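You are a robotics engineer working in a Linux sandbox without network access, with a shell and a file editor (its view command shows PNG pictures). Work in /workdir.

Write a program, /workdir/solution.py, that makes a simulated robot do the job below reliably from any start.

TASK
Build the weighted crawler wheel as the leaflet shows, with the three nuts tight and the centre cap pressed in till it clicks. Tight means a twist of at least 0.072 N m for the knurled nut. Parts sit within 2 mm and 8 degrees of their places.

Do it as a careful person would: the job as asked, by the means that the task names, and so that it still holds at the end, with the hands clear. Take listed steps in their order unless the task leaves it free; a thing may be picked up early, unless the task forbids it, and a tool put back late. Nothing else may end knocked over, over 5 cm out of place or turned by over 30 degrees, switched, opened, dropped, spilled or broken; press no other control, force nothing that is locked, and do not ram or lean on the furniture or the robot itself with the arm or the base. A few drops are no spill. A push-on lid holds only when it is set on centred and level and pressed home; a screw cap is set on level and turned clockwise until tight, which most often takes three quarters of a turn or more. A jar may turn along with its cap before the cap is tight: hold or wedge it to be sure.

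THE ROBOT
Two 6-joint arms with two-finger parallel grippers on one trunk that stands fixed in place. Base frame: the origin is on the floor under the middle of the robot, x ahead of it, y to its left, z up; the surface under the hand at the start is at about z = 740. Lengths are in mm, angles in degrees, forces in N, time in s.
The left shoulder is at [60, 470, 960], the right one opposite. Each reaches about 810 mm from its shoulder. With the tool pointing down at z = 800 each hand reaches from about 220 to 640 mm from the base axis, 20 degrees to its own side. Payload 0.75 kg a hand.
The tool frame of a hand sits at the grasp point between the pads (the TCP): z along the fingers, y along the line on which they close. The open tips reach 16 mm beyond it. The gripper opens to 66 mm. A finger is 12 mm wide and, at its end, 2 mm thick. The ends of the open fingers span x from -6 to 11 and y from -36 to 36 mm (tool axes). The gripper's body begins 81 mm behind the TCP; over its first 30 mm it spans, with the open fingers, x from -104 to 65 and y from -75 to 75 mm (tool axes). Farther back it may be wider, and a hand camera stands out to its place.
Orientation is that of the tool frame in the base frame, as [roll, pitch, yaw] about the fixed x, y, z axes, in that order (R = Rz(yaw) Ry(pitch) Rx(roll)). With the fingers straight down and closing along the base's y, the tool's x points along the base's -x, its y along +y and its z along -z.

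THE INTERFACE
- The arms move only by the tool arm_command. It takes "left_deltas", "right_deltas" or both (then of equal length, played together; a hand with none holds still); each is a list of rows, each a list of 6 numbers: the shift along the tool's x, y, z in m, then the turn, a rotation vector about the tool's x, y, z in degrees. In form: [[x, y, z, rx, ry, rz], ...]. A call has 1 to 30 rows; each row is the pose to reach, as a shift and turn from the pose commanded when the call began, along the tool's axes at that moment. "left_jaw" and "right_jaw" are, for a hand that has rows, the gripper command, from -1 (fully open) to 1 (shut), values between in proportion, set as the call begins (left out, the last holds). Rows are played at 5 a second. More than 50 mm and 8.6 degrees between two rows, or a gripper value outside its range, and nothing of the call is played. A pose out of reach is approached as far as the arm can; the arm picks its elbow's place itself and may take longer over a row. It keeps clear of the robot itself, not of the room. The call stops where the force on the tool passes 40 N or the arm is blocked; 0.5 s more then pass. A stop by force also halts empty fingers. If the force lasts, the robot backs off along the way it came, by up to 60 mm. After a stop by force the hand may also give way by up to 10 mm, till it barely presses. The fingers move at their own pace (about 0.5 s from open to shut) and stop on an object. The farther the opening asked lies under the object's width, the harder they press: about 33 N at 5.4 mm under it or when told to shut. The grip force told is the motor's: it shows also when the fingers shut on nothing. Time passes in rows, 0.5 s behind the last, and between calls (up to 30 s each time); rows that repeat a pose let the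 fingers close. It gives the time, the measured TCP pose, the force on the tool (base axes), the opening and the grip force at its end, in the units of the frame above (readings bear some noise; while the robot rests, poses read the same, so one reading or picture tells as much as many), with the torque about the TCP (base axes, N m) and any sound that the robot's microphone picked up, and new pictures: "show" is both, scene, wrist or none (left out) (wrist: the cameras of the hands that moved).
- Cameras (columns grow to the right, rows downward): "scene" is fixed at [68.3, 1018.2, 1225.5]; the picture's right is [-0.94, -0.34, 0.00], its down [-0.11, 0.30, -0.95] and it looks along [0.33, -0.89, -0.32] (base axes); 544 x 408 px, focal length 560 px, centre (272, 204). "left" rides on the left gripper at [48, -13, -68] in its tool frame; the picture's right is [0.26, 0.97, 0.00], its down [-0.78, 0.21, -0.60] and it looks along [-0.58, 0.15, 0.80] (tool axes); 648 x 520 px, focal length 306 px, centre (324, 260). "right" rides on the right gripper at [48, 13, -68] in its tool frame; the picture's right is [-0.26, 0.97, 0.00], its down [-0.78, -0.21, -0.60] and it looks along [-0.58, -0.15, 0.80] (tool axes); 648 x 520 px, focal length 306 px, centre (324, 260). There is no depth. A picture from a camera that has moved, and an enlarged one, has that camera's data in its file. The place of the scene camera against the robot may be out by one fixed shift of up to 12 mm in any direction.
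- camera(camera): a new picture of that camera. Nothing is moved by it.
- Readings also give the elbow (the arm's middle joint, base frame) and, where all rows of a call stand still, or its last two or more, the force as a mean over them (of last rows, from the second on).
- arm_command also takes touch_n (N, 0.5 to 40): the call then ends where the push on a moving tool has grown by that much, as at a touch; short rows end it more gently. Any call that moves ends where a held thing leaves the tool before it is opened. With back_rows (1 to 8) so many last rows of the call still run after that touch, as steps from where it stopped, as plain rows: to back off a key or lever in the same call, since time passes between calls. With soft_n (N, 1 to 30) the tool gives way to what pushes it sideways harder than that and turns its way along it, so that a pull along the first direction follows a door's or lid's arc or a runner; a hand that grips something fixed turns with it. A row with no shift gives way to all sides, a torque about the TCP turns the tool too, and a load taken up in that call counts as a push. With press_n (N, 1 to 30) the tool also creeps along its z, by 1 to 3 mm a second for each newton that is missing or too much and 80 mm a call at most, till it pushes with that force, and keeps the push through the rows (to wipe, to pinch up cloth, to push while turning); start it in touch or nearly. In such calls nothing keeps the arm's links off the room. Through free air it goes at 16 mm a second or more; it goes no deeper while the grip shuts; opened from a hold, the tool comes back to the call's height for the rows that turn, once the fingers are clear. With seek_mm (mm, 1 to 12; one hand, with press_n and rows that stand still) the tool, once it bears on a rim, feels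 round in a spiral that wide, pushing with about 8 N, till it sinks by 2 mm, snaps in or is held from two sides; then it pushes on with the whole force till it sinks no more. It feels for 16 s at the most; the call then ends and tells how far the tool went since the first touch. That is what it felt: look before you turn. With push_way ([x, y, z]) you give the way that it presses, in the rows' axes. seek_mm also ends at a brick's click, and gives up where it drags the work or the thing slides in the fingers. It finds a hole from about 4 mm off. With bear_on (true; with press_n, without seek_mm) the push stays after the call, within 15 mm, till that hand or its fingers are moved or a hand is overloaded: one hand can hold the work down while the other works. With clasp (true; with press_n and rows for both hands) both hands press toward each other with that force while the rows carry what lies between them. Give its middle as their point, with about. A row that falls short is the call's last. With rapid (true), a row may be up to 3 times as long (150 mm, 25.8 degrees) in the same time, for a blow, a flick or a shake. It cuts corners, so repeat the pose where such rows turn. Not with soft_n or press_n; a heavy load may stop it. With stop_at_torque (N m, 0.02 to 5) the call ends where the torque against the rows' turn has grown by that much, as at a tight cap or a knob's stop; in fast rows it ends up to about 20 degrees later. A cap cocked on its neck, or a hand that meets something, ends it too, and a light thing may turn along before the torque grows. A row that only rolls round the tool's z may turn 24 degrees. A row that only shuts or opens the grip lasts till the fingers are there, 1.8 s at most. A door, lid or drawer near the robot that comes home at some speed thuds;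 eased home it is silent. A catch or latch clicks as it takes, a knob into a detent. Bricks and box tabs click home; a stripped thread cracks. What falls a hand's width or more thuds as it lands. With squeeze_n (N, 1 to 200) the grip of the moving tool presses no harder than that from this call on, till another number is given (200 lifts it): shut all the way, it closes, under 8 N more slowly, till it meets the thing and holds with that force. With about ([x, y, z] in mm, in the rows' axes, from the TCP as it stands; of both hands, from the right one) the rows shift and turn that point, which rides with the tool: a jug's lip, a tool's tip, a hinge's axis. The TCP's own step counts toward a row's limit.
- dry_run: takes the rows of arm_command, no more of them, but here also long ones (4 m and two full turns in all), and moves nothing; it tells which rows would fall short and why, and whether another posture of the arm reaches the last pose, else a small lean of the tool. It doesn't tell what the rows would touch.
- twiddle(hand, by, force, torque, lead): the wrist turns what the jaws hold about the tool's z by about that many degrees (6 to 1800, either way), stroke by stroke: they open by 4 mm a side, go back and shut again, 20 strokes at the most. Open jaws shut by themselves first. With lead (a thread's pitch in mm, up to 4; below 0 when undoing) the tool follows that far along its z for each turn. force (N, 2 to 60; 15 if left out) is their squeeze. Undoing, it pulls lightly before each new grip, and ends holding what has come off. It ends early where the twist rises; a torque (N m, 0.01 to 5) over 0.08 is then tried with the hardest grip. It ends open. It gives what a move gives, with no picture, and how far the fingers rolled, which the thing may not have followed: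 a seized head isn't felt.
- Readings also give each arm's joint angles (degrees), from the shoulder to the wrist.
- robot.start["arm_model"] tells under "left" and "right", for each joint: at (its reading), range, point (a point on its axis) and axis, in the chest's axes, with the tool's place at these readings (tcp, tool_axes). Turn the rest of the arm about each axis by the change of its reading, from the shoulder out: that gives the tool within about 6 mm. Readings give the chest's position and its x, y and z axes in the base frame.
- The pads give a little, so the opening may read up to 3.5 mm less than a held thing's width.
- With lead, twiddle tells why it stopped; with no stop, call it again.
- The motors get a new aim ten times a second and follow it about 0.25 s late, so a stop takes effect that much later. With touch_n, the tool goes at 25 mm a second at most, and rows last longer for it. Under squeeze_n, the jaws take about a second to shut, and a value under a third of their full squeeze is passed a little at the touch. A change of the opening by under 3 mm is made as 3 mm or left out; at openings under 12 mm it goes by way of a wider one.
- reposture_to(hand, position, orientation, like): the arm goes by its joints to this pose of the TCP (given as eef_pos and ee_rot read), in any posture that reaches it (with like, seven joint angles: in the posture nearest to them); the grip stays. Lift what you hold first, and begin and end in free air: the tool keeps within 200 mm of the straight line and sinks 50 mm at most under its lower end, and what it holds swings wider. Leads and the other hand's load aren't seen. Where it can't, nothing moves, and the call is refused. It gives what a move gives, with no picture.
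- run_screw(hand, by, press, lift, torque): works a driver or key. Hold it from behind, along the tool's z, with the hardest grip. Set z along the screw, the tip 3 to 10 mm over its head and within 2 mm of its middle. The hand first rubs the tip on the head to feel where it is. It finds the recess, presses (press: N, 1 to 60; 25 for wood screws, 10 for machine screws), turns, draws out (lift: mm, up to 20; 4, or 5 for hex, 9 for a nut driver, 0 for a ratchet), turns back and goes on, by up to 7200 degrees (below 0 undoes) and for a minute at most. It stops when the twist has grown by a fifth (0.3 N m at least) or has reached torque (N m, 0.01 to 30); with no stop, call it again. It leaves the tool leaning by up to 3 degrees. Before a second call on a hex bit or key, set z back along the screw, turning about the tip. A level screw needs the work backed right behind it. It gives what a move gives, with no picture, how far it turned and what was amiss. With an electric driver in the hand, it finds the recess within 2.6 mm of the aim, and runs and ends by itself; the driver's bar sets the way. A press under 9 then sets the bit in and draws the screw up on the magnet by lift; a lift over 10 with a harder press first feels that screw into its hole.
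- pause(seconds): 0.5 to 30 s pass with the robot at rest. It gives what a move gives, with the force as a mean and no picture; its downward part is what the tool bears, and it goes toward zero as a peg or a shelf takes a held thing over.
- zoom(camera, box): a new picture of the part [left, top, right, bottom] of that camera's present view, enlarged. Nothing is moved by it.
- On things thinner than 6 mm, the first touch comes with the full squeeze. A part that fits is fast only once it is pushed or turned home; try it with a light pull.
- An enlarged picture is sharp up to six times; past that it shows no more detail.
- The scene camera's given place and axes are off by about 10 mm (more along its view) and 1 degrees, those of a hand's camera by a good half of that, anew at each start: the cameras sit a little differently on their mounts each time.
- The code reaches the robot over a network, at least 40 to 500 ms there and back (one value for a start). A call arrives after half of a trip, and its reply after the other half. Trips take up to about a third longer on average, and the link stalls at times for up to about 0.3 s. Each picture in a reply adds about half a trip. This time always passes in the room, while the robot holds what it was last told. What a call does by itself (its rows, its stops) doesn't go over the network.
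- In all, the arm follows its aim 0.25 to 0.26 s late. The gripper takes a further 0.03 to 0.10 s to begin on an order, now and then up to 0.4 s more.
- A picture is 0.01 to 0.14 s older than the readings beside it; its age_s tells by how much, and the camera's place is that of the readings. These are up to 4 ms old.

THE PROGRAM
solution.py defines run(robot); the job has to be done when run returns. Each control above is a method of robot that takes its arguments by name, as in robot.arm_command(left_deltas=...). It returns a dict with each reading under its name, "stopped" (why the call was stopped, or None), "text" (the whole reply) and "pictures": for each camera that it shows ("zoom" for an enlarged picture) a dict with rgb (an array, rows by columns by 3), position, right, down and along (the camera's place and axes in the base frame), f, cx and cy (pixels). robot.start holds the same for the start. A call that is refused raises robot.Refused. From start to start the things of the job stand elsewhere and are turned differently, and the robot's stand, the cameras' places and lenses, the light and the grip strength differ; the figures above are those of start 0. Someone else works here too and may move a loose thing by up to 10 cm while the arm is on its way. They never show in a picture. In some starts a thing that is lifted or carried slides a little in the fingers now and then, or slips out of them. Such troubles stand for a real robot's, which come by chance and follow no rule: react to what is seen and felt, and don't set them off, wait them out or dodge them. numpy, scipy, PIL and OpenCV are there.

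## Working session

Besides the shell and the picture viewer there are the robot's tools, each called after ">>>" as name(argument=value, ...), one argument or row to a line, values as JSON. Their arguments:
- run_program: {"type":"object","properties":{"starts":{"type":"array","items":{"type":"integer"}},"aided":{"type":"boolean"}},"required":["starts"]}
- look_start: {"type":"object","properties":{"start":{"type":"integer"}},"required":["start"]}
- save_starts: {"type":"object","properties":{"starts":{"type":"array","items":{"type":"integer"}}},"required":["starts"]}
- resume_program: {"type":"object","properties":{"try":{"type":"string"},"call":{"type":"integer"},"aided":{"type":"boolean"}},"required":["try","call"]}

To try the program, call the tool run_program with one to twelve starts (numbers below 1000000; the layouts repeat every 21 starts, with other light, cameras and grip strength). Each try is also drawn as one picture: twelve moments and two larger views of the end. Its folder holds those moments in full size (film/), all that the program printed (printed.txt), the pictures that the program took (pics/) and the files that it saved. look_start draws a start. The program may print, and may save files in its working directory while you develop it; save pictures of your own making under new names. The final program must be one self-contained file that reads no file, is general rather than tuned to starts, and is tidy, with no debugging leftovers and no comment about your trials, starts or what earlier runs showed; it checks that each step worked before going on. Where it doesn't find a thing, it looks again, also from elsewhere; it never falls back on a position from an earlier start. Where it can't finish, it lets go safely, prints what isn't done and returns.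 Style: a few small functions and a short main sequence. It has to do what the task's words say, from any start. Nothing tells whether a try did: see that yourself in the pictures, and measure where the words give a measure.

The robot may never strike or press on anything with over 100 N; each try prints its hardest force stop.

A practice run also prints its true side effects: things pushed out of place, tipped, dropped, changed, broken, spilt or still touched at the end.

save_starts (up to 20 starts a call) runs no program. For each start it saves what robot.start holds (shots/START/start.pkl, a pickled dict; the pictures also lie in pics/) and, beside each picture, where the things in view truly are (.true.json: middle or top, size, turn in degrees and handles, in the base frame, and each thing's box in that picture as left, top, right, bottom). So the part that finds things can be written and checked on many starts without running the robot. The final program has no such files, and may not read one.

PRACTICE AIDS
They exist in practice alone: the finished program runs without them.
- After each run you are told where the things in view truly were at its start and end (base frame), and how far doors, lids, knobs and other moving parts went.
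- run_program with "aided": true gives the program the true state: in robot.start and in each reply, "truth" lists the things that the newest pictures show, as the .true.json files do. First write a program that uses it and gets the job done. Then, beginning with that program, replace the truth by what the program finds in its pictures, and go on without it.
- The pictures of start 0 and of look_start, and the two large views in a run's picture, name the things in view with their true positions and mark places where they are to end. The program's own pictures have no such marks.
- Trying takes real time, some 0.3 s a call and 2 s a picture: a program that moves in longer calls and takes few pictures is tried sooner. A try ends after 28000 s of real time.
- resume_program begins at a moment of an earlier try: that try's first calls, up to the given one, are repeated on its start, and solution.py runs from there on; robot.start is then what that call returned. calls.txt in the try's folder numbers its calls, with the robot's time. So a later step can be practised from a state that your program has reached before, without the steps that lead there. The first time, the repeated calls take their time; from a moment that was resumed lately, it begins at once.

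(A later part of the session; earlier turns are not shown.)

```bash
cd /workdir; for d in runs/041_* runs/039_* runs/040_*; do echo $d $(ls -l --time-style=+%H:%M $d/pics | sed -n 2p | awk '{print $6}') $(stat -c %y $d/calls.txt | cut -c12-16) $(ls $d/pics | wc -l); done; nproc; uptime
```

```text
runs/041_start1050 00:00 00:00 356
runs/041_start1051 00:00 00:00 388
runs/041_start1052 00:00 00:00 390
runs/041_start1053 00:00 00:00 1040
runs/041_start1056 00:00 00:00 718
runs/041_start1058 00:00 00:00 424
runs/041_start1059 00:00 00:00 358
runs/041_start1060 00:00 00:00 372
runs/041_start1062 00:00 00:00 362
runs/041_start1065 00:00 00:00 376
runs/041_start1067 00:00 00:00 390
runs/041_start1070 00:00 00:00 376
runs/039_start1030 00:00 00:00 442
runs/039_start1033 00:00 00:00 362
runs/039_start1034 00:00 00:00 434
runs/039_start1036 00:00 00:00 374
runs/039_start1038 00:00 00:00 392
runs/039_start1040 00:00 00:00 358
runs/039_start1042 00:00 00:00 450
runs/039_start1043 00:00 00:00 366
runs/039_start1045 00:00 00:00 376
runs/039_start1046 00:00 00:00 376
runs/039_start1047 00:00 00:00 366
runs/039_start1048 00:00 00:00 370
runs/040_start1038 00:00 00:00 58
2
 05:06:21 up 21:05,  0 users,  load average: 0.01, 0.01, 0.00
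```

View /workdir/runs/041_start1053/film.png

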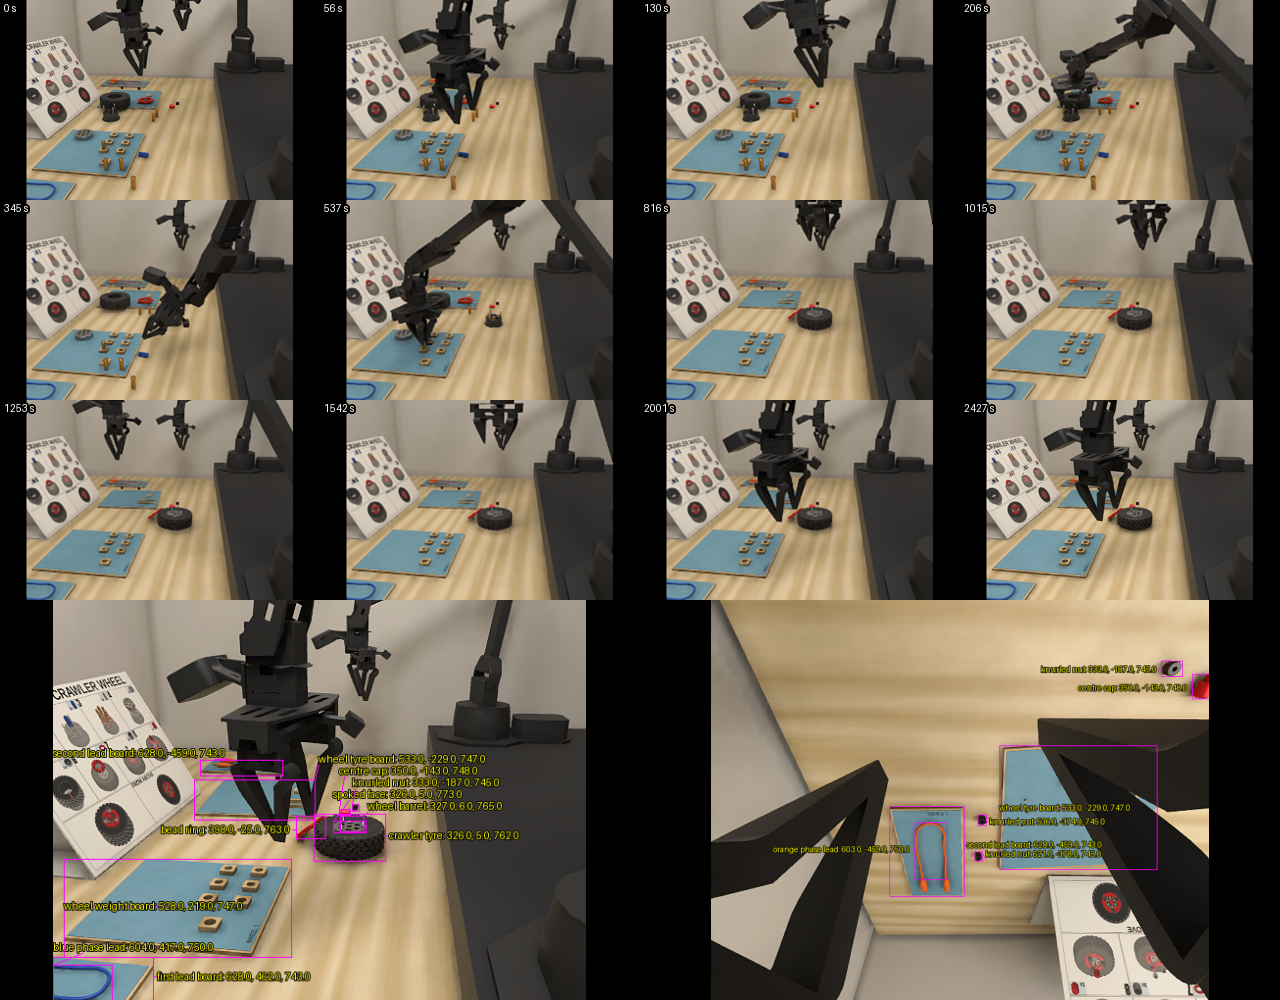

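```bash
cd /workdir && cat src/f_handle.py
```

```text
# ---------------------------------------------------------------- picking up and putting down

def intrusion(heights, tools, opening, margin):
    """How deep the hand would dip into the things on the bench, if they were wider by the margin."""
    skin = hand_skin(opening)
    points = carry(tools, skin)
    needed = np.where(skin[:, 2] < -45, lookup(grown(heights, margin + 10), points) + 5,
                      lookup(grown(heights, margin), points))
    return (needed + .4 - points[..., 2]).max(-1, initial=0)


def gape(kind, width):
    """The opening at which the fingers go round a part where it has that width."""
    return min(66, width + (9 if kind.small else 14))


def strain(q):
    """A cost for joints near their limits or far from an easy posture."""
    return 3 * np.maximum(0, 5 - slack(q)) + .03 * abs(q[..., 5]) + .05 * abs(q[..., 3])


def open_spots(heights, arm, radius, handover=False):
    """Points of the bare table, away from the site, with room for a part: at an easy reach, or toward the other arm."""
    x, y = grid(range(260, 520, 12), range(-468, 469, 12))
    spots = np.c_[x, y, 0 * x + TABLE]
    unease = abs(norm((spots - SHOULDER[arm.side])[:, :2], axis=1) - 450)
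    for margin in (25, 8):
        free = ((lookup(grown(heights, radius + margin), spots) < TABLE + 1) & (unease < 140) & (abs(y) < 490 - radius)
                & (norm((spots - SITE)[:, :2], axis=1) > 85 + margin + radius))
        if free.any():
            break
    if handover:
        return spots[free][np.argsort(norm(spots[free] - SHOULDER[arm.side] * (1, -1, 1), axis=1))[:20]]
    return spots[free][np.argsort(unease[free])[:200]]


def choose_grip(cell, part, whim, inertia=.03):
    """The best arm and the number of the best grip for a part as it rests.

    `whim` stirs the choice, and `inertia` is the cost of moving the joints."""
    kind, options = part.kind, []
    skin = carry(part.pose, part.shape.skin)
    floor = skin[:, 2].min()
    heights = cell.relief(without=part)
    handicap = {arm: 50 * (len(open_spots(heights, arm, part.shape.radius)) < 5) + 200 * (arm is cell.short)
                for arm in cell.arms}
    heights = heights - max(0, lookup(cell.ground, skin).min() - floor)
    heights = np.where(heights > floor + 3.5, heights, floor).astype(np.float32)
    poses = [part.pose] + [kind.turned_over(part.pose)] * (kind.reversible and kind.small)
    for arm, pose, width in product(cell.arms, poses, set(kind.spans)):
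        tools = pose @ kind.grips
        q = arm.joints(tools)
        fit = np.flatnonzero((kind.spans == width) & (tools[:, 2, 2] < -.55) & (abs(tools[:, 2, 1]) < .3)
                             & (slack(q) > 0) & (slack(arm.joints(up(45) @ tools)) > 0))
        cost = (kind.costs[fit] + strain(q[fit]) + 40 * abs(tools[fit, 2, 1]) + inertia * norm(q[fit] - arm.q, axis=1)
                + 150 * intrusion(heights, tools[fit], gape(kind, width), 2)
                + 3 * intrusion(heights, tools[fit], gape(kind, width), 6)
                + 8 * np.sin(np.radians(q[fit, 5] + 137 * whim)) * bool(whim) + handicap[arm])
        options += [(cost[k], arm, fit[k], pose, width) for k in np.argsort(cost)[:1] if cost[k] < 700]
    if not options:
        cell.lose(part)
        raise Trouble(f'the {kind.name} cannot be reached where it lies')
    cost, arm, number, part.pose, part.width = min(options, key=lambda option: option[0])
    dbg('grip for', kind.name, arm.side, cost, 'direct', kind.direct[number], 'tilt', lean(part.pose @ kind.grips[number] @ ry(180)), arm.joints(part.pose @ kind.grips[number]))
    return arm, number


def hover(cell, part):
    """Bring a hand over a part and measure it from there; gives the arm and the number of the grip to use."""
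    misses = 0
    arm, number = choose_grip(cell, part, cell.setbacks)
    for look in range(6):
        travel(cell, arm, part.pose @ part.kind.grips[number], opening=max(gape(part.kind, part.width), 44))
        seen, looker = observe(arm, part), arm
        misses += not seen
        if misses > 1:
            break
        arm, number = choose_grip(cell, part, cell.setbacks + misses, .03 + .1 * look * seen)
        change = inv(arm.pose) @ part.pose @ part.kind.grips[number]
        if seen and arm is looker and lean(change) < 11 and norm(rotvec(change)) < 35:
            return arm, number
        if seen and arm is looker and look > 2:
            travel(cell, arm, part.pose @ part.kind.grips[number])
            return arm, number
    cell.lose(part)
    raise Trouble(f'the {part.kind.name} is not where it was')


def check_grip(arm):
    """Measure how the part sits in the fingers; tells whether it was seen there."""
    holds(arm)
    part = arm.load
    view = snap(arm, origin(arm.pose @ part.grip @ shift(part.shape.middle)), frame_width(part.shape))
    view.tool, view.camera, view.load = np.eye(4), arm.mount, None
    swung = nudge(np.outer((0, -8, 8), (0, 0, 0, 0, 1, 0)), TIP) @ part.grip
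    doubt = np.array([5, .4 if part.kind.small else 3, 3, 1.5, 15, 2 if part.kind.small else 10])
    grip, score = max((refine([(view, part.shape)], T, doubt, prior=part.grip)
                       for T in [part.grip] + candidates(view, part.shape, swung, 6)), key=lambda fit: fit[1])
    dbg('   grip', score, arm.opening, origin(grip), origin(grip) - origin(part.grip), rotvec(grip @ inv(part.grip))); show(view, [(part.shape, grip)])
    if score > .35:
        part.grip = grip
    return score > .35


def gripping(arm, width):
    return -5 < arm.opening - width < 3


def holds(arm):
    if not gripping(arm, arm.load.width):
        raise Trouble(f'the {arm.load.kind.name} is not in the fingers')


def pick(cell, part):
    """Take a loose part; gives the arm and whether its grip will do for fitting the part."""
    arm, number = hover(cell, part)
    tool = part.pose @ part.kind.grips[number]
    arm.line(raised(cell, arm, tool), up(14) @ tool, opening=gape(part.kind, part.width))
    descend(arm, tool)
    arm.jaws(0, rows=4)
    part.grip = inv(arm.pose) @ part.pose
    part.grip[1, 3] -= origin(inv(arm.pose) @ tool)[1]
    arm.load, arm.snapped = part, False
    dbg('   shut', arm.opening)
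    holds(arm)
    arm.line(up(5) @ arm.pose, up(12) @ arm.pose, raised(cell, arm, up(13) @ arm.pose))
    holds(arm)
    return arm, part.kind.direct[number]


def let_go(cell, arm, gap):
    """Open the fingers by that much more than the part's width, and rise."""
    part, arm.load = arm.load, None
    part.pose = arm.pose @ part.grip
    arm.jaws(min(66, part.width + gap), squeeze_n=200)
    dbg('   opened', arm.opening)
    arm.line(up(5) @ arm.pose, up(12) @ arm.pose, raised(cell, arm, up(30) @ arm.pose))


def grip_yaw(part):
    """The turn about the part's axis at which the fingers hold it."""
    tool = inv(part.grip)
    return heading(tool[:, 1]) - 90 if abs(tool[2, 1]) < .7 else heading(-tool[:, 2])


def choose_place(cell, arm, spots=None):
    """Where to put the held part: upright if the grip allows, else lying so that a slanted grip can stand it up next,
    else back where it came from."""
    part, heights = arm.load, cell.relief(without=arm.load)
    spots = open_spots(heights, arm, part.shape.radius, arm is cell.short) if spots is None else spots
    number, yaw, spin = grid(range(len(spots)), ALL_ROUND, (0, 180)).reshape(3, -1)
    places = shift(spots[number.astype(int)]) @ rz(yaw)
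    lying = up(part.kind.width / 2) @ ry(-90) @ shift(-part.shape.middle)
    for rest in (np.eye(4), ry(5), lying)[:1 + 2 * part.kind.small]:
        poses = places @ rest @ rz(spin - grip_yaw(part))
        tools = [poses @ inv(part.grip)]
        if rest is lying:
            tools.append(places @ up(5) @ ry(135) @ shift(-TIP))
        cost = .1 * norm(arm.joints(tools[0]) - arm.q, axis=1) + sum(strain(arm.joints(T)) for T in tools)
        if part.kind is BARRELS:  # a stud that points away from the robot would leave no good hold for its nut
            cost += 3 * abs(heading(poses[:, :, 0]) % 120 - 67)
        least = np.min([slack(arm.joints(up(height) @ T)) for T in tools for height in (0, 60)], 0)
        fit = np.flatnonzero(least > 1 + 5 * (rest is lying))
        fit = fit[np.argsort(cost[fit])[:600]]
        fit = fit[sum(intrusion(heights, up(1.5) @ T[fit], gape(part.kind, part.width), 6) for T in tools) == 0]
        if len(fit):
            return poses[fit[0]]
    return part.pose


def put_down(cell, arm, spots=None):
    part, pose = arm.load, choose_place(cell, arm, spots)
    dbg('put', origin(pose), lean(pose), arm.joints(pose @ inv(part.grip)))
    travel(cell, arm, pose @ inv(part.grip))
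    check_grip(arm)
    arm.line(*up(np.array([14, 8, 4, 2, 0, -2])) @ pose @ inv(part.grip))
    dbg('   down', origin(arm.pose @ part.grip) - origin(pose))
    let_go(cell, arm, 7)
    part.pose = rested(part.kind, part.pose)


def fetch(cell, kind):
    """Get a part into a hand in a grip that will do for fitting it, by way of the table if need be."""
    part = find(cell, kind)
    for _ in range(6):
        arm, direct = pick(cell, part)
        if direct and arm is not cell.short:
            return arm
        put_down(cell, arm)
    raise Trouble(f'the {kind.name} could not be got into a good grip')


def free_hand(cell, arm):
    """Put down what a hand still holds, or look below it for what it has lost."""
    if arm.load and gripping(arm, arm.load.width):
        put_down(cell, arm)
    elif arm.load:
        look_below(cell, arm)


def look_below(cell, arm):
    """Look for a part that has slipped out of the fingers."""
    part, arm.load = arm.load, None
    below = fallen(cell, part.shape, carry(arm.pose @ part.grip, [part.shape.middle]), without=part)[0]
    part.pose = shift(below - part.shape.middle)
    rise(cell, arm)
    arm.line(up(40) @ arm.pose, opening=66)
    if part is not cell.barrel and (not observe(arm, part, 35) or cell.has_twin(part)):
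        cell.lose(part)
```

```bash
cd /workdir && cat src/e_survey.py; cat src/i_main.py
```

```text
# ---------------------------------------------------------------- finding the parts

LOOKOUTS = np.array([(x, y, TABLE) for y, way in ((-130, -1), (-410, 1), (410, -1), (130, 1))
                     for x in (270, 400, 530, 670)[::way]])


def look_at(cell, arm, point):
    """Turn the camera on a point of the bench, past the fingers and from as steeply as the arm can manage."""
    tilt, spin, distance = grid(range(-10, 50, 5), range(-60, 61, 15), (300, 340, 380))
    aims = shift(carry(arm.mount, np.outer(distance, (0, -.37, .93))))
    poses = pointing(arm.side, point, tilt, 0, spin) @ inv(aims)
    cost = abs(tilt) + abs(distance - 340) / 6 + abs(spin - 50 * np.sin(2 * cell.setbacks)) / 3
    travel(cell, arm, poses[np.argmin(cost + 100 * np.maximum(0, 5 - slack(arm.joints(poses))))], opening=66)


def tones(rgb):
    """Redness, yellowness and lightness."""
    return np.log(np.float32(rgb) + 8) @ np.array([[1, 0, 0], [-1, 1, 1], [0, -1, 0]], np.float32)


def flatten(view):
    """The picture's tones on the bench's map, against those of the wood, which the arm keeps; and what it covers."""
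    spots = np.dstack([*(np.indices(CELLS) * PITCH + CORNER[:, None, None]), np.full(CELLS, BOARD)])
    rays = origin(view.camera) - spots
    seen = (rays[..., 2] > .6 * norm(rays, axis=2)) & (spots[..., 0] > STAND_FRONT + 15)
    seen[seen] = ~view.hides(spots[seen], 3)
    flat = cv2.warpPerspective(tones(view.rgb), view.plane(spots[0, 0], PITCH)[:, (1, 0, 2)], CELLS[::-1],
                               flags=cv2.INTER_LINEAR | cv2.WARP_INVERSE_MAP)
    light = flat[seen & (flat[..., 2] > np.percentile(flat[seen, 2], 90) - .5)]
    warmth = light[:, 0] + light[:, 1]
    view.arm.wood = np.median(light[abs(warmth - np.percentile(warmth, 88)) < .1], 0)
    return flat - view.arm.wood, seen


def opened(mask, margin):
    """A mask without what is thinner than twice the margin."""
    return grown(1 - grown(np.uint8(mask == 0), margin), margin)


def closed(mask, margin):
    return 1 - opened(mask == 0, margin)


def colours(view):
    """Which squares of the bench's map show which colour in a picture; the leaflet and all behind it is paper."""
    flat, seen = flatten(view)
    red, yellow, light = np.moveaxis(flat, -1, 0)
    neutral = np.hypot(red + .1, yellow + .2) < .1
    paper = opened(seen & neutral & (light > -.6), 6)
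    paper[:(BACK - CORNER[0]) // PITCH] = 0
    paper = grown(closed(np.maximum.accumulate(paper), 50), 2) > 0
    masks = {'board': np.hypot(red + .38, yellow + .32) < .14,
             'wood': (abs(red) < .12) & (abs(yellow) < .17) & ~neutral,
             'red': (red > .7) & (yellow < .1), 'blue': yellow < -.52, 'grey': neutral & (light > -.7),
             'brass': (yellow - red / 2 > .16) & (red < .36),
             'dark': (light < -.65) & (abs(red + .1) < .2) & (abs(yellow + .1) < .3)}
    masks['steel'] = masks['dark'] | neutral & (light < -.2)
    gaudy = closed(seen & (masks['blue'] | masks['brass'] & (light > -.4)), 4)
    _, labels, stats, _ = cv2.connectedComponentsWithStats(gaudy)
    leads = grown(np.uint8((stats[labels, 2:4].max(-1) * PITCH > 70) & (labels > 0)), 4)
    wood = opened(seen & (light > -.5) & (masks['board'] | masks['wood']), 8)
    bench = (footprint(np.argwhere(wood) * PITCH + CORNER) > leads) & seen & ~paper
    return {'seen': seen, 'paper': paper & seen, **{name: mask & bench for name, mask in masks.items()}}


def along_ray(view, points, z):
    """Where the camera's rays through the points meet a level."""
    eye = origin(view.camera)
    return eye + (points - eye) * (z - eye[2]) / (points[..., 2:] - eye[2])


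def blobs(cell, view, masks, kind):
    """The middles of the patches that could be a part of this kind, and are no known part."""
    known = np.zeros(CELLS, np.uint8)
    for shape, T in cell.things():
        known |= footprint(along_ray(view, carry(T, shape.skin), BOARD))
    mask = opened(closed(masks[kind.colour], 2 if kind.small else 4) > grown(known, 6), 2)
    _, labels, stats, centres = cv2.connectedComponentsWithStats(mask)
    cut = set(labels[grown(np.uint8(~masks['seen']), 2) > 0]) if kind.small else ()
    for k, (*_, width, height, area) in enumerate(stats * (1, 1, PITCH, PITCH, PITCH**2)):
        sized = kind.area[0] < area < kind.area[1] and max(width, height) < 4 * kind.shape.radius + 40
        if k and k not in cut and sized:
            yield along_ray(view, np.r_[centres[k, ::-1] * PITCH + CORNER, BOARD], 743 + min(kind.shape.height, 24) / 2)


def chart(cell, pictures):
    """Enter the boards, the holders on them and the leaflet into the bench's map."""
    votes = {name: sum(np.int32(masks[name]) for masks in pictures) for name in pictures[0]}
    boards = np.zeros(CELLS, np.uint8)
    painted = opened(votes['board'] > votes['wood'], 4)
    for outline in cv2.findContours(painted, cv2.RETR_EXTERNAL, cv2.CHAIN_APPROX_NONE)[0]:
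        if cv2.contourArea(outline) * PITCH**2 > 3000:
            cv2.fillConvexPoly(boards, np.int32(cv2.boxPoints(cv2.minAreaRect(outline)).round()), 1)
    holders = opened((votes['wood'] > votes['board']) > grown(1 - boards, 8), 2)
    behind = np.cumsum(np.maximum.accumulate(opened(2 * votes['paper'] > votes['seen'], 8)), 0) * PITCH
    heights = [grown(boards, 2) * BOARD, holders * (BOARD + 9), TABLE + LEAFLET_SLOPE * np.minimum(behind, 200)]
    cell.ground = np.float32(np.max([cell.ground, *heights], 0))


def upright(T, shape):
    """The pose with its lean taken out, about the shape's middle."""
    return shift(origin(T @ shift(shape.middle))) @ rz(heading(T[:, 0])) @ shift(-shape.middle)


def rested(kind, T):
    """A measured pose put into the form that the grips are laid out for."""
    if kind.reversible and lean(T) > 120:
        T = kind.turned_over(T)
    if lean(T) < (18 if kind.small else 2):
        return upright(T, kind.shape)
    return T @ rz(heading(T[2, :2])) if kind.small and not kind.repeat else T


def guesses(kind, middle, usual):
    """The usual ways, or the less usual ones, in which a part may rest with its middle at a point."""
    turns = rz(np.arange(0, kind.repeat or 1, 10))
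    if kind.small:
        yaw, pitch = grid(range(0, 180 if kind.reversible else 360, 15), [90] if usual else [25, 50, 70, 110, 135, 160])
        turns = np.concatenate([turns @ ry(0 if usual else 180), rz(yaw) @ ry(pitch) @ rz(30)])
    elif not usual:
        turns = (turn(polar(14, ALL_ROUND[::3]))[:, None] @ turns).reshape(-1, 4, 4)
    return shift(middle) @ turns @ shift(-kind.shape.middle)


def frame_width(shape):
    """How many mm a picture must span to show the whole shape."""
    return 2.4 * np.hypot(shape.radius, shape.height / 2) + 12


def steely(view, T):
    """Tells whether the picture is the colour of steel where a nut at T would be."""
    hull = cv2.convexHull(np.int32(view.project(carry(T, NUT.skin))))
    inside = cv2.fillConvexPoly(np.uint8(0 * view.rgb[..., 0]), hull, 1)
    return inside.any() and norm((np.median(tones(view.rgb[inside > 0]), 0) - view.arm.wood)[:2] - (-.06, -.16)) < .125


def unstriped(view, point):
    """The view with little left of a nut but its outline and its ends, since its knurls pass for edges."""
    size = 2 * int(1.25 * view.f / norm(point - origin(view.camera))) + 1
    dull = cv2.morphologyEx(view.rgb, cv2.MORPH_OPEN, cv2.getStructuringElement(cv2.MORPH_ELLIPSE, (size, size)))
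    warmth = np.clip(70 + 2 * (view.rgb + 8.) @ (1, 0, -np.exp(view.arm.wood[:2].sum() - .3)), 0, 255)
    plain = copy(view)
    plain.rgb = np.dstack([warmth, warmth, dull.mean(2)])
    return plain


def knurled(view, T):
    """The share of the side of a nut at T that shows stripes along its axis."""
    _, at, normal = view.outline(KNURLS, T)
    return view.nearest_edges(at, normal, 3)[1].mean() if len(at) else 0.0


def locate_lying_nut(view, middle, reach):
    """The best fit of a nut on its side, and its score. Its outline is nearly square, so each quarter turn is tried."""
    plain = unstriped(view, middle)
    T, _ = locate(plain, NUT, guesses(NUTS, middle, True), reach, RESTING)
    spot = along_ray(view, origin(T @ shift(NUT.middle)), middle[2])
    poses = shift(spot) @ rz(heading(T[:, 2]) + np.arange(0, 360, 90)) @ ry(90) @ shift(-NUT.middle)
    fits = [refine([(view, NUT)], locate(plain, NUT, T[None], 4, RESTING)[0], RESTING, (3, 2, 2)) for T in poses]
    leaning, score = locate(view, NUT, guesses(NUTS, middle, False), reach, RESTING)
    fits.append((leaning, score - .1))
    return max(((T, score - .5 * (1 - knurled(view, T))) for T, score in fits), key=lambda fit: fit[1])


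def right_way_up(view, T, score, z):
    """The fit of a standing nut, or that of one upside down, which passes for it all too easily."""
    spot = along_ray(view, origin(T @ shift(NUT.middle)), z)
    flipped, rival = locate(view, NUT, (shift(spot) @ ry(180) @ shift(-NUT.middle))[None], 4, RESTING)
    return (flipped, rival) if rival > max(.66, score - .15) else (T, score)


def observe(arm, part, reach=14, bar=.55):
    """Measure how a loose part rests; tells whether it was seen with a score over the bar."""
    middle = np.maximum(part.middle, (-np.inf, -np.inf, TABLE + 3))
    view = snap(arm, middle, frame_width(part.shape) + 1.5 * reach)
    T, score = locate(view, part.shape, guesses(part.kind, middle, True), reach, RESTING)
    if .3 < score < .7:
        other, rival = locate(view, part.shape, guesses(part.kind, middle, False), reach, RESTING)
        T, score = (other, rival) if rival > max(score + .05, .7 * part.kind.small) else (T, score)
    if part.kind is NUTS and score < .82 and not steely(view, T):
        score = -score
    elif part.kind is NUTS and 45 < lean(T) < 135:
        T, score = locate_lying_nut(view, middle, reach)
    elif part.kind is NUTS and lean(T) <= 45:
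        T, score = right_way_up(view, T, score, middle[2])
    dbg('   observe', part.kind.name, arm.side, 0., score if score > bar else -abs(score), origin(T @ shift(part.shape.middle)), origin(T @ shift(part.shape.middle)) - part.middle, lean(T), nearest_truth(part.kind, T)); show(view, [(part.shape, T)])
    if score > bar:
        part.pose, part.score = rested(part.kind, T), score
    return score > bar


def nearest_arm(cell, point):
    return min(cell.arms, key=lambda arm: norm(point - SHOULDER[arm.side]))


def register(cell, arm, kind, middles, bar):
    """Enter the new parts of a kind that the camera sees near these points."""
    for middle in middles:
        part = Part(kind, shift(middle - kind.shape.middle))
        if observe(arm, part, 12 + kind.shape.radius / 2, bar if kind.small else .55) and not cell.has_twin(part):
            cell.loose.append(part)


def search(cell, point, kinds, bar=.69):
    """Look at a point of the bench and enter the new parts of these kinds that show there; gives the colours seen."""
    arm = nearest_arm(cell, point)
    look_at(cell, arm, point)
    view = snap(arm)
    masks = colours(view)
    for kind in kinds:
        register(cell, arm, kind, blobs(cell, view, masks, kind), bar)
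    return masks


def survey(cell):
    """Look over the whole bench for the parts and for what stands in the way."""
    chart(cell, [search(cell, point, BY_SIZE) for point in LOOKOUTS])


def fallen(cell, shape, points, without=None):
    """Where the middle of a shape would be that has fallen at these points."""
    return np.c_[points[:, :2], lookup(cell.relief(without), points) + min(shape.radius, shape.height / 2)]


def search_wheel(cell, kind, bar):
    """Look all over the wheel, where no patch of colour would tell a fallen part."""
    arm = nearest_arm(cell, cell.barrel.middle)
    look_at(cell, arm, cell.barrel.middle)
    radius = max([BARREL.radius] + [fitted.shape.radius for fitted, _ in cell.fitted if kind.small])
    spots = block(range(-54, 55, 18), range(-54, 55, 18), [0])
    spots = carry(cell.barrel.pose, spots[norm(spots, axis=1) < radius - 4])
    register(cell, arm, kind, fallen(cell, kind.shape, spots), bar)


def searches(cell, kind, bar):
    """Search for parts of a kind, outward from where a part was last missed; yields after each look."""
    last = cell.missed[-1].middle if cell.missed else BENCH_MIDDLE
    for count, point in enumerate([last, *sorted(LOOKOUTS, key=lambda point: norm(point - last))]):
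        yield search(cell, point, [kind], bar)
        if count == 2 and cell.barrel:
            yield search_wheel(cell, kind, bar)


def find(cell, kind):
    """The most promising loose part of a kind, and first any that lies on the wheel; searches if none is known."""
    def promise(part):
        return part.score - .2 * cell.misses(part) + (norm((part.middle - SITE)[:2]) < 70)

    for bar, misses in (.69, 1), (.6, 9):
        for _ in chain([None], searches(cell, kind, bar)):
            known = [part for part in cell.loose if part.kind is kind and cell.misses(part) <= misses]
            if known:
                return max(known, key=promise)
        cell.setbacks += 1
    raise Trouble(f'no {kind.name} is to be seen')


def find_again(cell):
    """Look round for the part that has just gone missing, lest something be put on top of it."""
    kind, cell.wanted = cell.wanted, None
    for _ in islice(searches(cell, kind, .69), 5):
        if sum(shape is kind.shape for shape, _ in cell.things()) >= len(kind.places):
            return


def learn_arms(cell):
    """Learn how each camera sits on its hand, find the barrel, and learn the joints' errors from it."""
    cell.barrel, cell.sightings, cell.places = None, [], []
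    for arm in cell.arms:
        arm.error = np.zeros(12)
        arm.posture(arm.joints(stance(arm, 14, 290 + 15 * cell.setbacks)))
        arm.parked = True
        if find_mount(arm) < .6:
            raise Trouble(f'the {arm.side} camera does not see its fingers well')
    cell.barrel, cell.loose = find(cell, BARRELS), []
    cell.barrel.pose = shift((*cell.barrel.middle[:2], TABLE))
    for arm in sorted(cell.arms, key=lambda arm: arm.parked):
        study_barrel(cell, arm, (90, 130, 170), 5)


# ---------------------------------------------------------------- the job

def put_in(cell, arm, place):
    """Put the held part into its place and let go of it."""
    part, kind = arm.load, arm.load.kind
    try:
        insert(cell, arm, place)
        if kind is NUTS:
            start_thread(arm)
        if kind is CAPS:
            click_home(arm)
    except Trouble:  # a part that has left the fingers over its place may still have slid in
        dbg('!!!! TROUBLE in insert', traceback.format_exc())
        if gripping(arm, part.width) or norm(foot(cell, arm, shift(place))[:2]) > 5 or kind is CAPS and not arm.snapped:
            raise
    cell.loose.remove(part)
    with suppress(Trouble):
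        let_go(cell, arm, 12 if kind is FACES else GAP)


def fit_part(cell, kind, place):
    """Fetch a part, put it into its place on the wheel and see that it sits there."""
    if astray(cell) and all(fitted in (HUBS, SLUGS) for fitted, _ in cell.fitted):
        bring_barrel(cell)
    arm = fetch(cell, kind)
    part, rest = arm.load, shift(place) @ up(kind.rest)
    put_in(cell, arm, place)
    seated = sits(cell, arm, kind, rest)
    if not seated and kind in (FACES, RINGS):
        push_home(cell, arm, kind)
        seated = sits(cell, arm, kind, rest)
    if not seated:
        cell.lose(part)
        raise Trouble(f'the {kind.name} does not sit in its place')


def fit_nut(cell, stud):
    """Put a nut on a stud, unless one still sits there from the last try, and make it tight."""
    kind, rest = cell.fitted[-1]
    if kind is not NUTS or norm((origin(rest) - stud)[:2]) > 1:
        fit_part(cell, NUTS, stud)
    elif not sits(cell, nearest_arm(cell, cell.barrel.middle), *cell.fitted.pop()):
        cell.lose(Part(NUTS, cell.barrel.pose @ rest))
        raise Trouble('a nut has come off its stud')
    tighten(cell, stud)


def recover(cell):
    """After a setback, empty the hands, make sure of the wheel's place and look for what has gone missing."""
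    for arm in cell.arms:
        free_hand(cell, arm)
    if len({s[0] for s in cell.sightings}) == 2:
        find_wheel(cell)
    if cell.wanted in BY_SIZE:
        find_again(cell)


def attempt(cell, name, step, *arguments):
    """Do a step, with up to nine more tries; tells whether it was done."""
    for tries in range(10):
        try:
            if tries:
                recover(cell)
            step(cell, *arguments)
            return True
        except FAULTS as fault:
            dbg('!!!! TROUBLE', fault, traceback.format_exc())
            print(f'Could not {name}: {fault}.')
            cell.setbacks += 1
    return False


def plan():
    """The steps in the leaflet's order, each as its name, its function and the function's arguments."""
    steps = [('learn the arms', learn_arms), ('find the parts', survey), ('set the barrel up', bring_barrel)]
    for kind in HUBS, SLUGS, FACES, TYRES, RINGS:
        steps += [(f'fit a {kind.name}', fit_part, kind, place) for place in kind.places]
    steps += [('fit a nut and tighten it', fit_nut, stud) for stud in STUDS]
    return steps + [('press the centre cap in', fit_part, CAPS, CAPS.places[0])]


def stand_clear(cell):
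    """Put down whatever is still held, and take both hands away from the work."""
    for arm, action in product(cell.arms, (free_hand, park)):
        with suppress(*FAULTS):
            action(cell, arm)


def run(robot):
    cell, steps = Cell(robot), plan()
    while steps and attempt(cell, *steps[0]):
        steps.pop(0)
    stand_clear(cell)
    print('Not done: ' + '; '.join(step[0] for step in steps) if steps else 'The wheel is built.')
```

```bash
cd /workdir && cat src/d_cell.py
```

```text
# ---------------------------------------------------------------- the kinds of parts and the bench

ALL_ROUND = np.arange(0, 360, 15)


class Kind:
    """A kind of part: how it looks, how it may be held, and where it goes on the barrel.

    `area` bounds the patch of its colour in a picture of the bench. `width` is what the fingers span and `hold` the
    place on the part that they aim at. `repeat` is the turn after which it looks the same (0 if round). It meets the
    wheel at the height `entry`, is led in by `depth` and ends at `rest`. `shows` is the wheel's look from then on."""

    def __init__(self, name, shape, colour, area, width, hold, yaws=ALL_ROUND, repeat=0, reversible=False, slant=0,
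                 places=((0, 0, 0),), entry=0.0, depth=0, rest=0.0, shows=None):
        self.name, self.shape, self.colour, self.area, self.width = name, shape, colour, area, width
        self.repeat, self.reversible, self.small = repeat, reversible, bool(shape.radius < 10)
        self.places, self.shows = np.array(places, float), shows
        self.entry, self.depth, self.rest = entry, depth, rest
        yaw, pitch, bite = grid(yaws, range(-180, 180, 5) if self.small else range(-50, 51, 5), (1.5, 3, 4.5))
        aims = np.where(abs(pitch[:, None]) > 100, shape.middle, (0, *hold))
        self.grips = rz(yaw) @ shift(aims) @ ry(180 - pitch) @ up(bite) @ shift(-TIP)
        self.direct = abs(pitch) <= slant
        skin = hand_skin(width)
        stands = (carry(self.grips, skin)[..., 2] > np.where(skin[:, 2] < -45, 7, .5)).all(1)
        self.costs = (100 * ~self.direct + 150 * ~stands + 250 * (abs(pitch) > 135) + .2 * abs(pitch) - 8 * bite
                      + 30 * (yaw % 60 > 0) * (repeat == 60))
        self.spans = np.full(len(self.grips), width)
        if self.small:
            self.add_end_grips()

    def add_end_grips(self):
        """Grips from end to end, which serve to bring a part nearer that lies crosswise far out."""
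        roll, spin, bite = grid(range(0, 360, 5), (-90, 90), (1.5, 3, 4.5))
        grips = shift(self.shape.middle) @ rz(roll) @ ry(90) @ rz(spin) @ up(bite) @ shift(-TIP)
        self.grips, self.costs = np.r_[self.grips, grips], np.r_[self.costs, 310 - 8 * bite]
        self.direct, self.spans = np.r_[self.direct, bite < 0], np.r_[self.spans, 0 * bite + self.shape.height]

    def turned_over(self, T):
        return T @ up(self.shape.height) @ rx(180)


BARRELS = Kind('barrel', BARREL, 'dark', (1700, 6500), 54.5, (0, 17), repeat=120, slant=50)
HUBS = Kind('hex hub', HUB, 'blue', (80, 800), 12.5, (0, 23), yaws=range(0, 360, 30), repeat=60, reversible=True,
            entry=DECK, depth=7, rest=4)
SLUGS = Kind('brass slug', SLUG, 'brass', (60, 900), 11, (0, 27), reversible=True, places=BORES,
             entry=DECK, depth=10, rest=3.5)
FACES = Kind('spoked face', FACE, 'grey', (1200, 4500), 54.6, (0, 9.5), repeat=120,
             entry=STUD_TIP, depth=25, rest=DECK, shows=FACED)
TYRES = Kind('tyre', TYRE, 'dark', (6500, 28000), 32, (44.4, 31), entry=38, depth=21, rest=1)
RINGS = Kind('bead ring', RING, 'red', (1100, 4500), 12.2, (24.8, 5.3), repeat=120, reversible=True,
             yaws=np.add.outer((0, 120, 240), (-60, -45, -30, -15, 0)).ravel(),
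             entry=STUD_TIP, depth=8, rest=FACE_TOP, shows=RINGED)
NUTS = Kind('knurled nut', NUT, 'steel', (90, 600), 13, (0, 7.5), places=STUDS, entry=STUD_TIP, rest=49.6)
CAPS = Kind('centre cap', CAP, 'red', (110, 800), 15.8, (0, 20), entry=FACE_TOP, rest=FACE_TOP - 6)
BY_SIZE = TYRES, RINGS, FACES, CAPS, HUBS, SLUGS, NUTS

CORNER, PITCH, CELLS = np.array([150, -660]), 2, (350, 660)


def cells(points):
    """The squares of the bench's map under these points."""
    return np.clip(np.round((points[..., :2] - CORNER) / PITCH), 0, np.subtract(CELLS, 1)).astype(np.int32)


def lookup(layer, points):
    return layer[tuple(np.moveaxis(cells(points), -1, 0))]


def grown(layer, margin):
    size = 2 * int(margin / PITCH) + 1
    return cv2.dilate(layer, cv2.getStructuringElement(cv2.MORPH_ELLIPSE, (size, size)))


def footprint(points):
    """The squares of the map within the outline of the points."""
    return cv2.fillConvexPoly(np.zeros(CELLS, np.uint8), cv2.convexHull(cells(points)[:, ::-1].copy()), 1)


class Part:
    """A part where it was last seen; while it is held, `grip` is its pose in the tool's frame
    and `width` what the fingers span."""

    def __init__(self, kind, pose):
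        self.kind, self.shape, self.pose, self.grip, self.score = kind, kind.shape, pose, None, 0.0
        self.width = kind.width

    @property
    def middle(self):
        return origin(self.pose @ shift(self.shape.middle))


class Cell:
    """All that is known: the arms, the bench's heights, the loose parts and the wheel as far as it is built."""

    def __init__(self, robot):
        self.arms = [Arm(robot, side) for side in SHOULDER]
        for arm in self.arms:
            arm.pair = self.arms
        self.ground = np.full(CELLS, TABLE, np.float32)
        self.ground[:(STAND_FRONT - CORNER[0]) // PITCH] = STAND_TOP
        self.barrel, self.loose, self.fitted, self.missed, self.wanted = None, [], [], [], None
        self.sightings, self.places, self.setbacks = [], [], 0
        self.short = None  # the arm that has fallen short of the wheel, and hands its parts over

    def things(self, without=None):
        """The shapes and poses of the loose parts, the barrel and all that is on it."""
        things = [(part.shape, part.pose) for part in self.loose if part is not without]
        if self.barrel not in (None, without):
            things += [(BARREL, self.barrel.pose)] + [(kind.shape, self.barrel.pose @ T) for kind, T in self.fitted]
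        return things

    def guide(self, shape=None):
        """A shape in the barrel's frame, or else the wheel as it shows now, hidden where the fitted parts hide it."""
        nuts = [crown(NUT, T) for kind, T in self.fitted if kind is NUTS and not shape]
        shape = shape or [BARREL, *(kind.shows for kind, _ in self.fitted if kind.shows)][-1]
        cores = [core + np.r_[origin(T)[:2], 0, 0, T[2, 3], T[2, 3]]
                 for kind, T in self.fitted for core in kind.shape.cores]
        return Shape([shape.fixed, *nuts], shape.tubes, shape.cores + cores)

    def has_twin(self, part):
        """Tells whether a like part is already known to be in this part's place."""
        middles = [origin(T @ shift(shape.middle)) for shape, T in self.things(without=part) if shape is part.shape]
        return any(norm((middle - part.middle)[:2]) < 2 * part.shape.radius + 6 for middle in middles)

    def lose(self, part):
        """Give up a part's place, and note that the part has to be looked for."""
        self.loose, self.wanted = [other for other in self.loose if other is not part], part.kind
        self.missed.append(part)

    def misses(self, part):
        """How often a like part has been missed in this part's place, as a drawing of one would be each time."""
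        return sum(other.kind is part.kind and norm(other.middle - part.middle) < 25 for other in self.missed)

    def relief(self, without=None):
        """The heights of the bench with everything on it."""
        heights = self.ground.copy()
        for shape, T in self.things(without):
            for points in shape.pieces:
                heights = np.maximum(heights, footprint(carry(T, points)) * np.float32(carry(T, points)[:, 2].max()))
        return heights


# ---------------------------------------------------------------- moving about and learning the arms' errors

def headroom(cell, arm, T):
    """How far the hand at T, with what it holds, is above the cruising height and the leaflet."""
    points = hand_skin(arm.opening)
    if arm.load:
        points = np.vstack([points, carry(arm.load.grip, arm.load.shape.skin)])
    points = carry(T, points)
    return (points[..., 2] - np.maximum(CRUISE, lookup(cell.ground, points) + 20)).min(-1)


def raised(cell, arm, T):
    return up(np.maximum(0, -headroom(cell, arm, T))) @ T


def rise(cell, arm, **options):
    if headroom(cell, arm, arm.pose) < -6:
        arm.line(raised(cell, arm, arm.pose), speed=15, **options)


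def swing(cell, arm, T, **options):
    """Go over to T, or above it, at the cruising height or higher."""
    rise(cell, arm)
    if arm.unsure:
        arm.posture(np.clip(arm.q, LOWEST, HIGHEST))
    goal = arm.joints(raised(cell, arm, T))
    count = 1 + int((abs(goal - arm.q) / (4, 4, 6, 7, 7, 7)).max())
    way = arm.joints(raised(cell, arm, arm.true(np.linspace(arm.q, goal, count + 1)[1:])))
    arm.follow(np.clip(way, LOWEST - 3, HIGHEST + 2), **options)


def stance(arm, bearing, reach, tilt=0, z=950):
    """A pose in front of the shoulder; the bearing counts toward the middle of the bench."""
    shoulder = SHOULDER[arm.side]
    return pointing(arm.side, shoulder * (1, 1, 0) + polar(reach, -np.sign(shoulder[1]) * bearing, z), tilt)


def park(cell, arm):
    if not arm.parked:
        swing(cell, arm, stance(arm, 14, 290))
    arm.parked = True


def travel(cell, arm, T, **options):
    """Swing over to T once the other arm is out of the way."""
    park(cell, cell.arms[arm is cell.arms[0]])
    arm.parked = False
    swing(cell, arm, T, **options)


def descend(arm, T):
    """Go down the last bit to T, and again if the readings show too much of a miss, unless the hand is held up."""
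    lead = miss = np.zeros(3)
    for heights in ((8, 3, 0), (5, 5, 2, 0), (5, 5, 2, 0), (5, 5, 2, 0)):
        arm.line(*up(np.array(heights)) @ shift(lead) @ T)
        last, miss = miss, origin(arm.pose @ shift(TIP)) - origin(T @ shift(TIP))
        dbg('      descend', miss)
        if norm(miss) < 1.7 or miss[2] > 4 and abs(miss[2] - last[2]) < 1:
            return
        lead = lead - np.clip(miss, -3, 3) / 2


def viewpoints(cell, arm, point, distances, count):
    """Reachable poses that point the hand at a point, as unlike each other as may be."""
    tilt, sway, spin, distance = grid(range(-10, 50, 10), (-25, -12, 0, 12, 25), range(-120, 121, 30), distances)
    poses = pointing(arm.side, point, tilt, sway, spin) @ up(-distance)
    slant = lean(poses @ ry(160))
    poses = poses[(slack(arm.joints(poses)) > 1) & (headroom(cell, arm, poses) > 0) & (slant < 42)]
    if not len(poses):
        return []
    spread = arm.joints(poses) * (3, 3, 1.5, 1, 1, .4)
    chosen = [np.argmin(norm(spread - spread.mean(0), axis=1))]
    while len(chosen) < count:
        chosen.append(np.argmax(norm(spread[:, None] - spread[chosen], axis=2).min(1)))
    return [poses[k] for k in chosen[:1] + sorted(chosen[1:], key=lambda k: spread[k, 5])]


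def calibrate(cell):
    """Fit both arms' joint errors, and each place of the barrel, to all sightings of the barrel."""
    doubt = np.tile([2.] * 6 + [.7] * 6, 2)

    def misfit(x):
        out = [x[:24] / doubt]
        for arm, error in zip(cell.arms, x[:24].reshape(2, 12)):
            mine = [s[1:] for s in cell.sightings if s[0] == arm.side]
            if mine:
                place, q, seen = map(np.array, zip(*mine))
                at = x[24:].reshape(-1, 3)[place]
                deck = shift(at * (1, 1, 0)) @ up(TABLE + DECK) @ rz(at[:, 2])
                expected = inv(arm.true(q, error) @ arm.mount) @ deck
                off, far = origin(expected) - origin(seen), norm(origin(seen), axis=1, keepdims=True)
                off -= .6 * origin(seen) * (off * origin(seen)).sum(1, keepdims=True) / far**2
                twist = (rotvec(inv(expected) @ seen) + 60) % 120 - 60
                out += [(off / (.002 * far)).ravel(), (twist / (.001 * far)).ravel()]
        return np.concatenate(out)

    x = least_squares(misfit, np.r_[cell.arms[0].error, cell.arms[1].error, np.ravel(cell.places)], loss='soft_l1',
                      f_scale=2, max_nfev=40).x
    cell.arms[0].error, cell.arms[1].error, cell.places = x[:12], x[12:24], list(x[24:].reshape(-1, 3))
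    cell.barrel.pose = shift((*x[-3:-1], TABLE)) @ rz(x[-1])
    dbg('   rms', misfit(x)[24:].std(), cell.places[-1])


def study_barrel(cell, arm, distances, count):
    """Look at the barrel from several sides and learn the arm's errors from that."""
    good, deck = 0, origin(cell.barrel.pose @ up(DECK))
    for T in viewpoints(cell, arm, deck, distances, count):
        travel(cell, arm, shift(origin(cell.barrel.pose @ up(DECK)) - deck) @ T, opening=66)
        first = not any(s[0] == arm.side for s in cell.sightings)
        for width, reach, turns in ((95, 25, [0]), (190, 60, range(0, 120, 8)), (300, 110, range(0, 120, 8)))[first:]:
            view = snap(arm, origin(cell.barrel.pose @ up(DECK)), width)
            seen, score = locate(view, cell.guide(), cell.barrel.pose @ rz(np.array(turns)), reach)
            dbg('barrel', arm.side, width, score, origin(seen), lean(seen))
            if score > .5:
                place = np.r_[origin(seen)[:2], heading(seen[:, 0])]
                if not cell.places or not first and norm(place - cell.places[-1]) > 20:
                    cell.places.append(place)
                cell.sightings.append((arm.side, len(cell.places) - 1, view.q, inv(view.camera) @ seen @ up(DECK)))
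                calibrate(cell)
                good += 1
                break
    if good < 3:
        raise Trouble(f'the {arm.side} camera does not see the barrel well')
```

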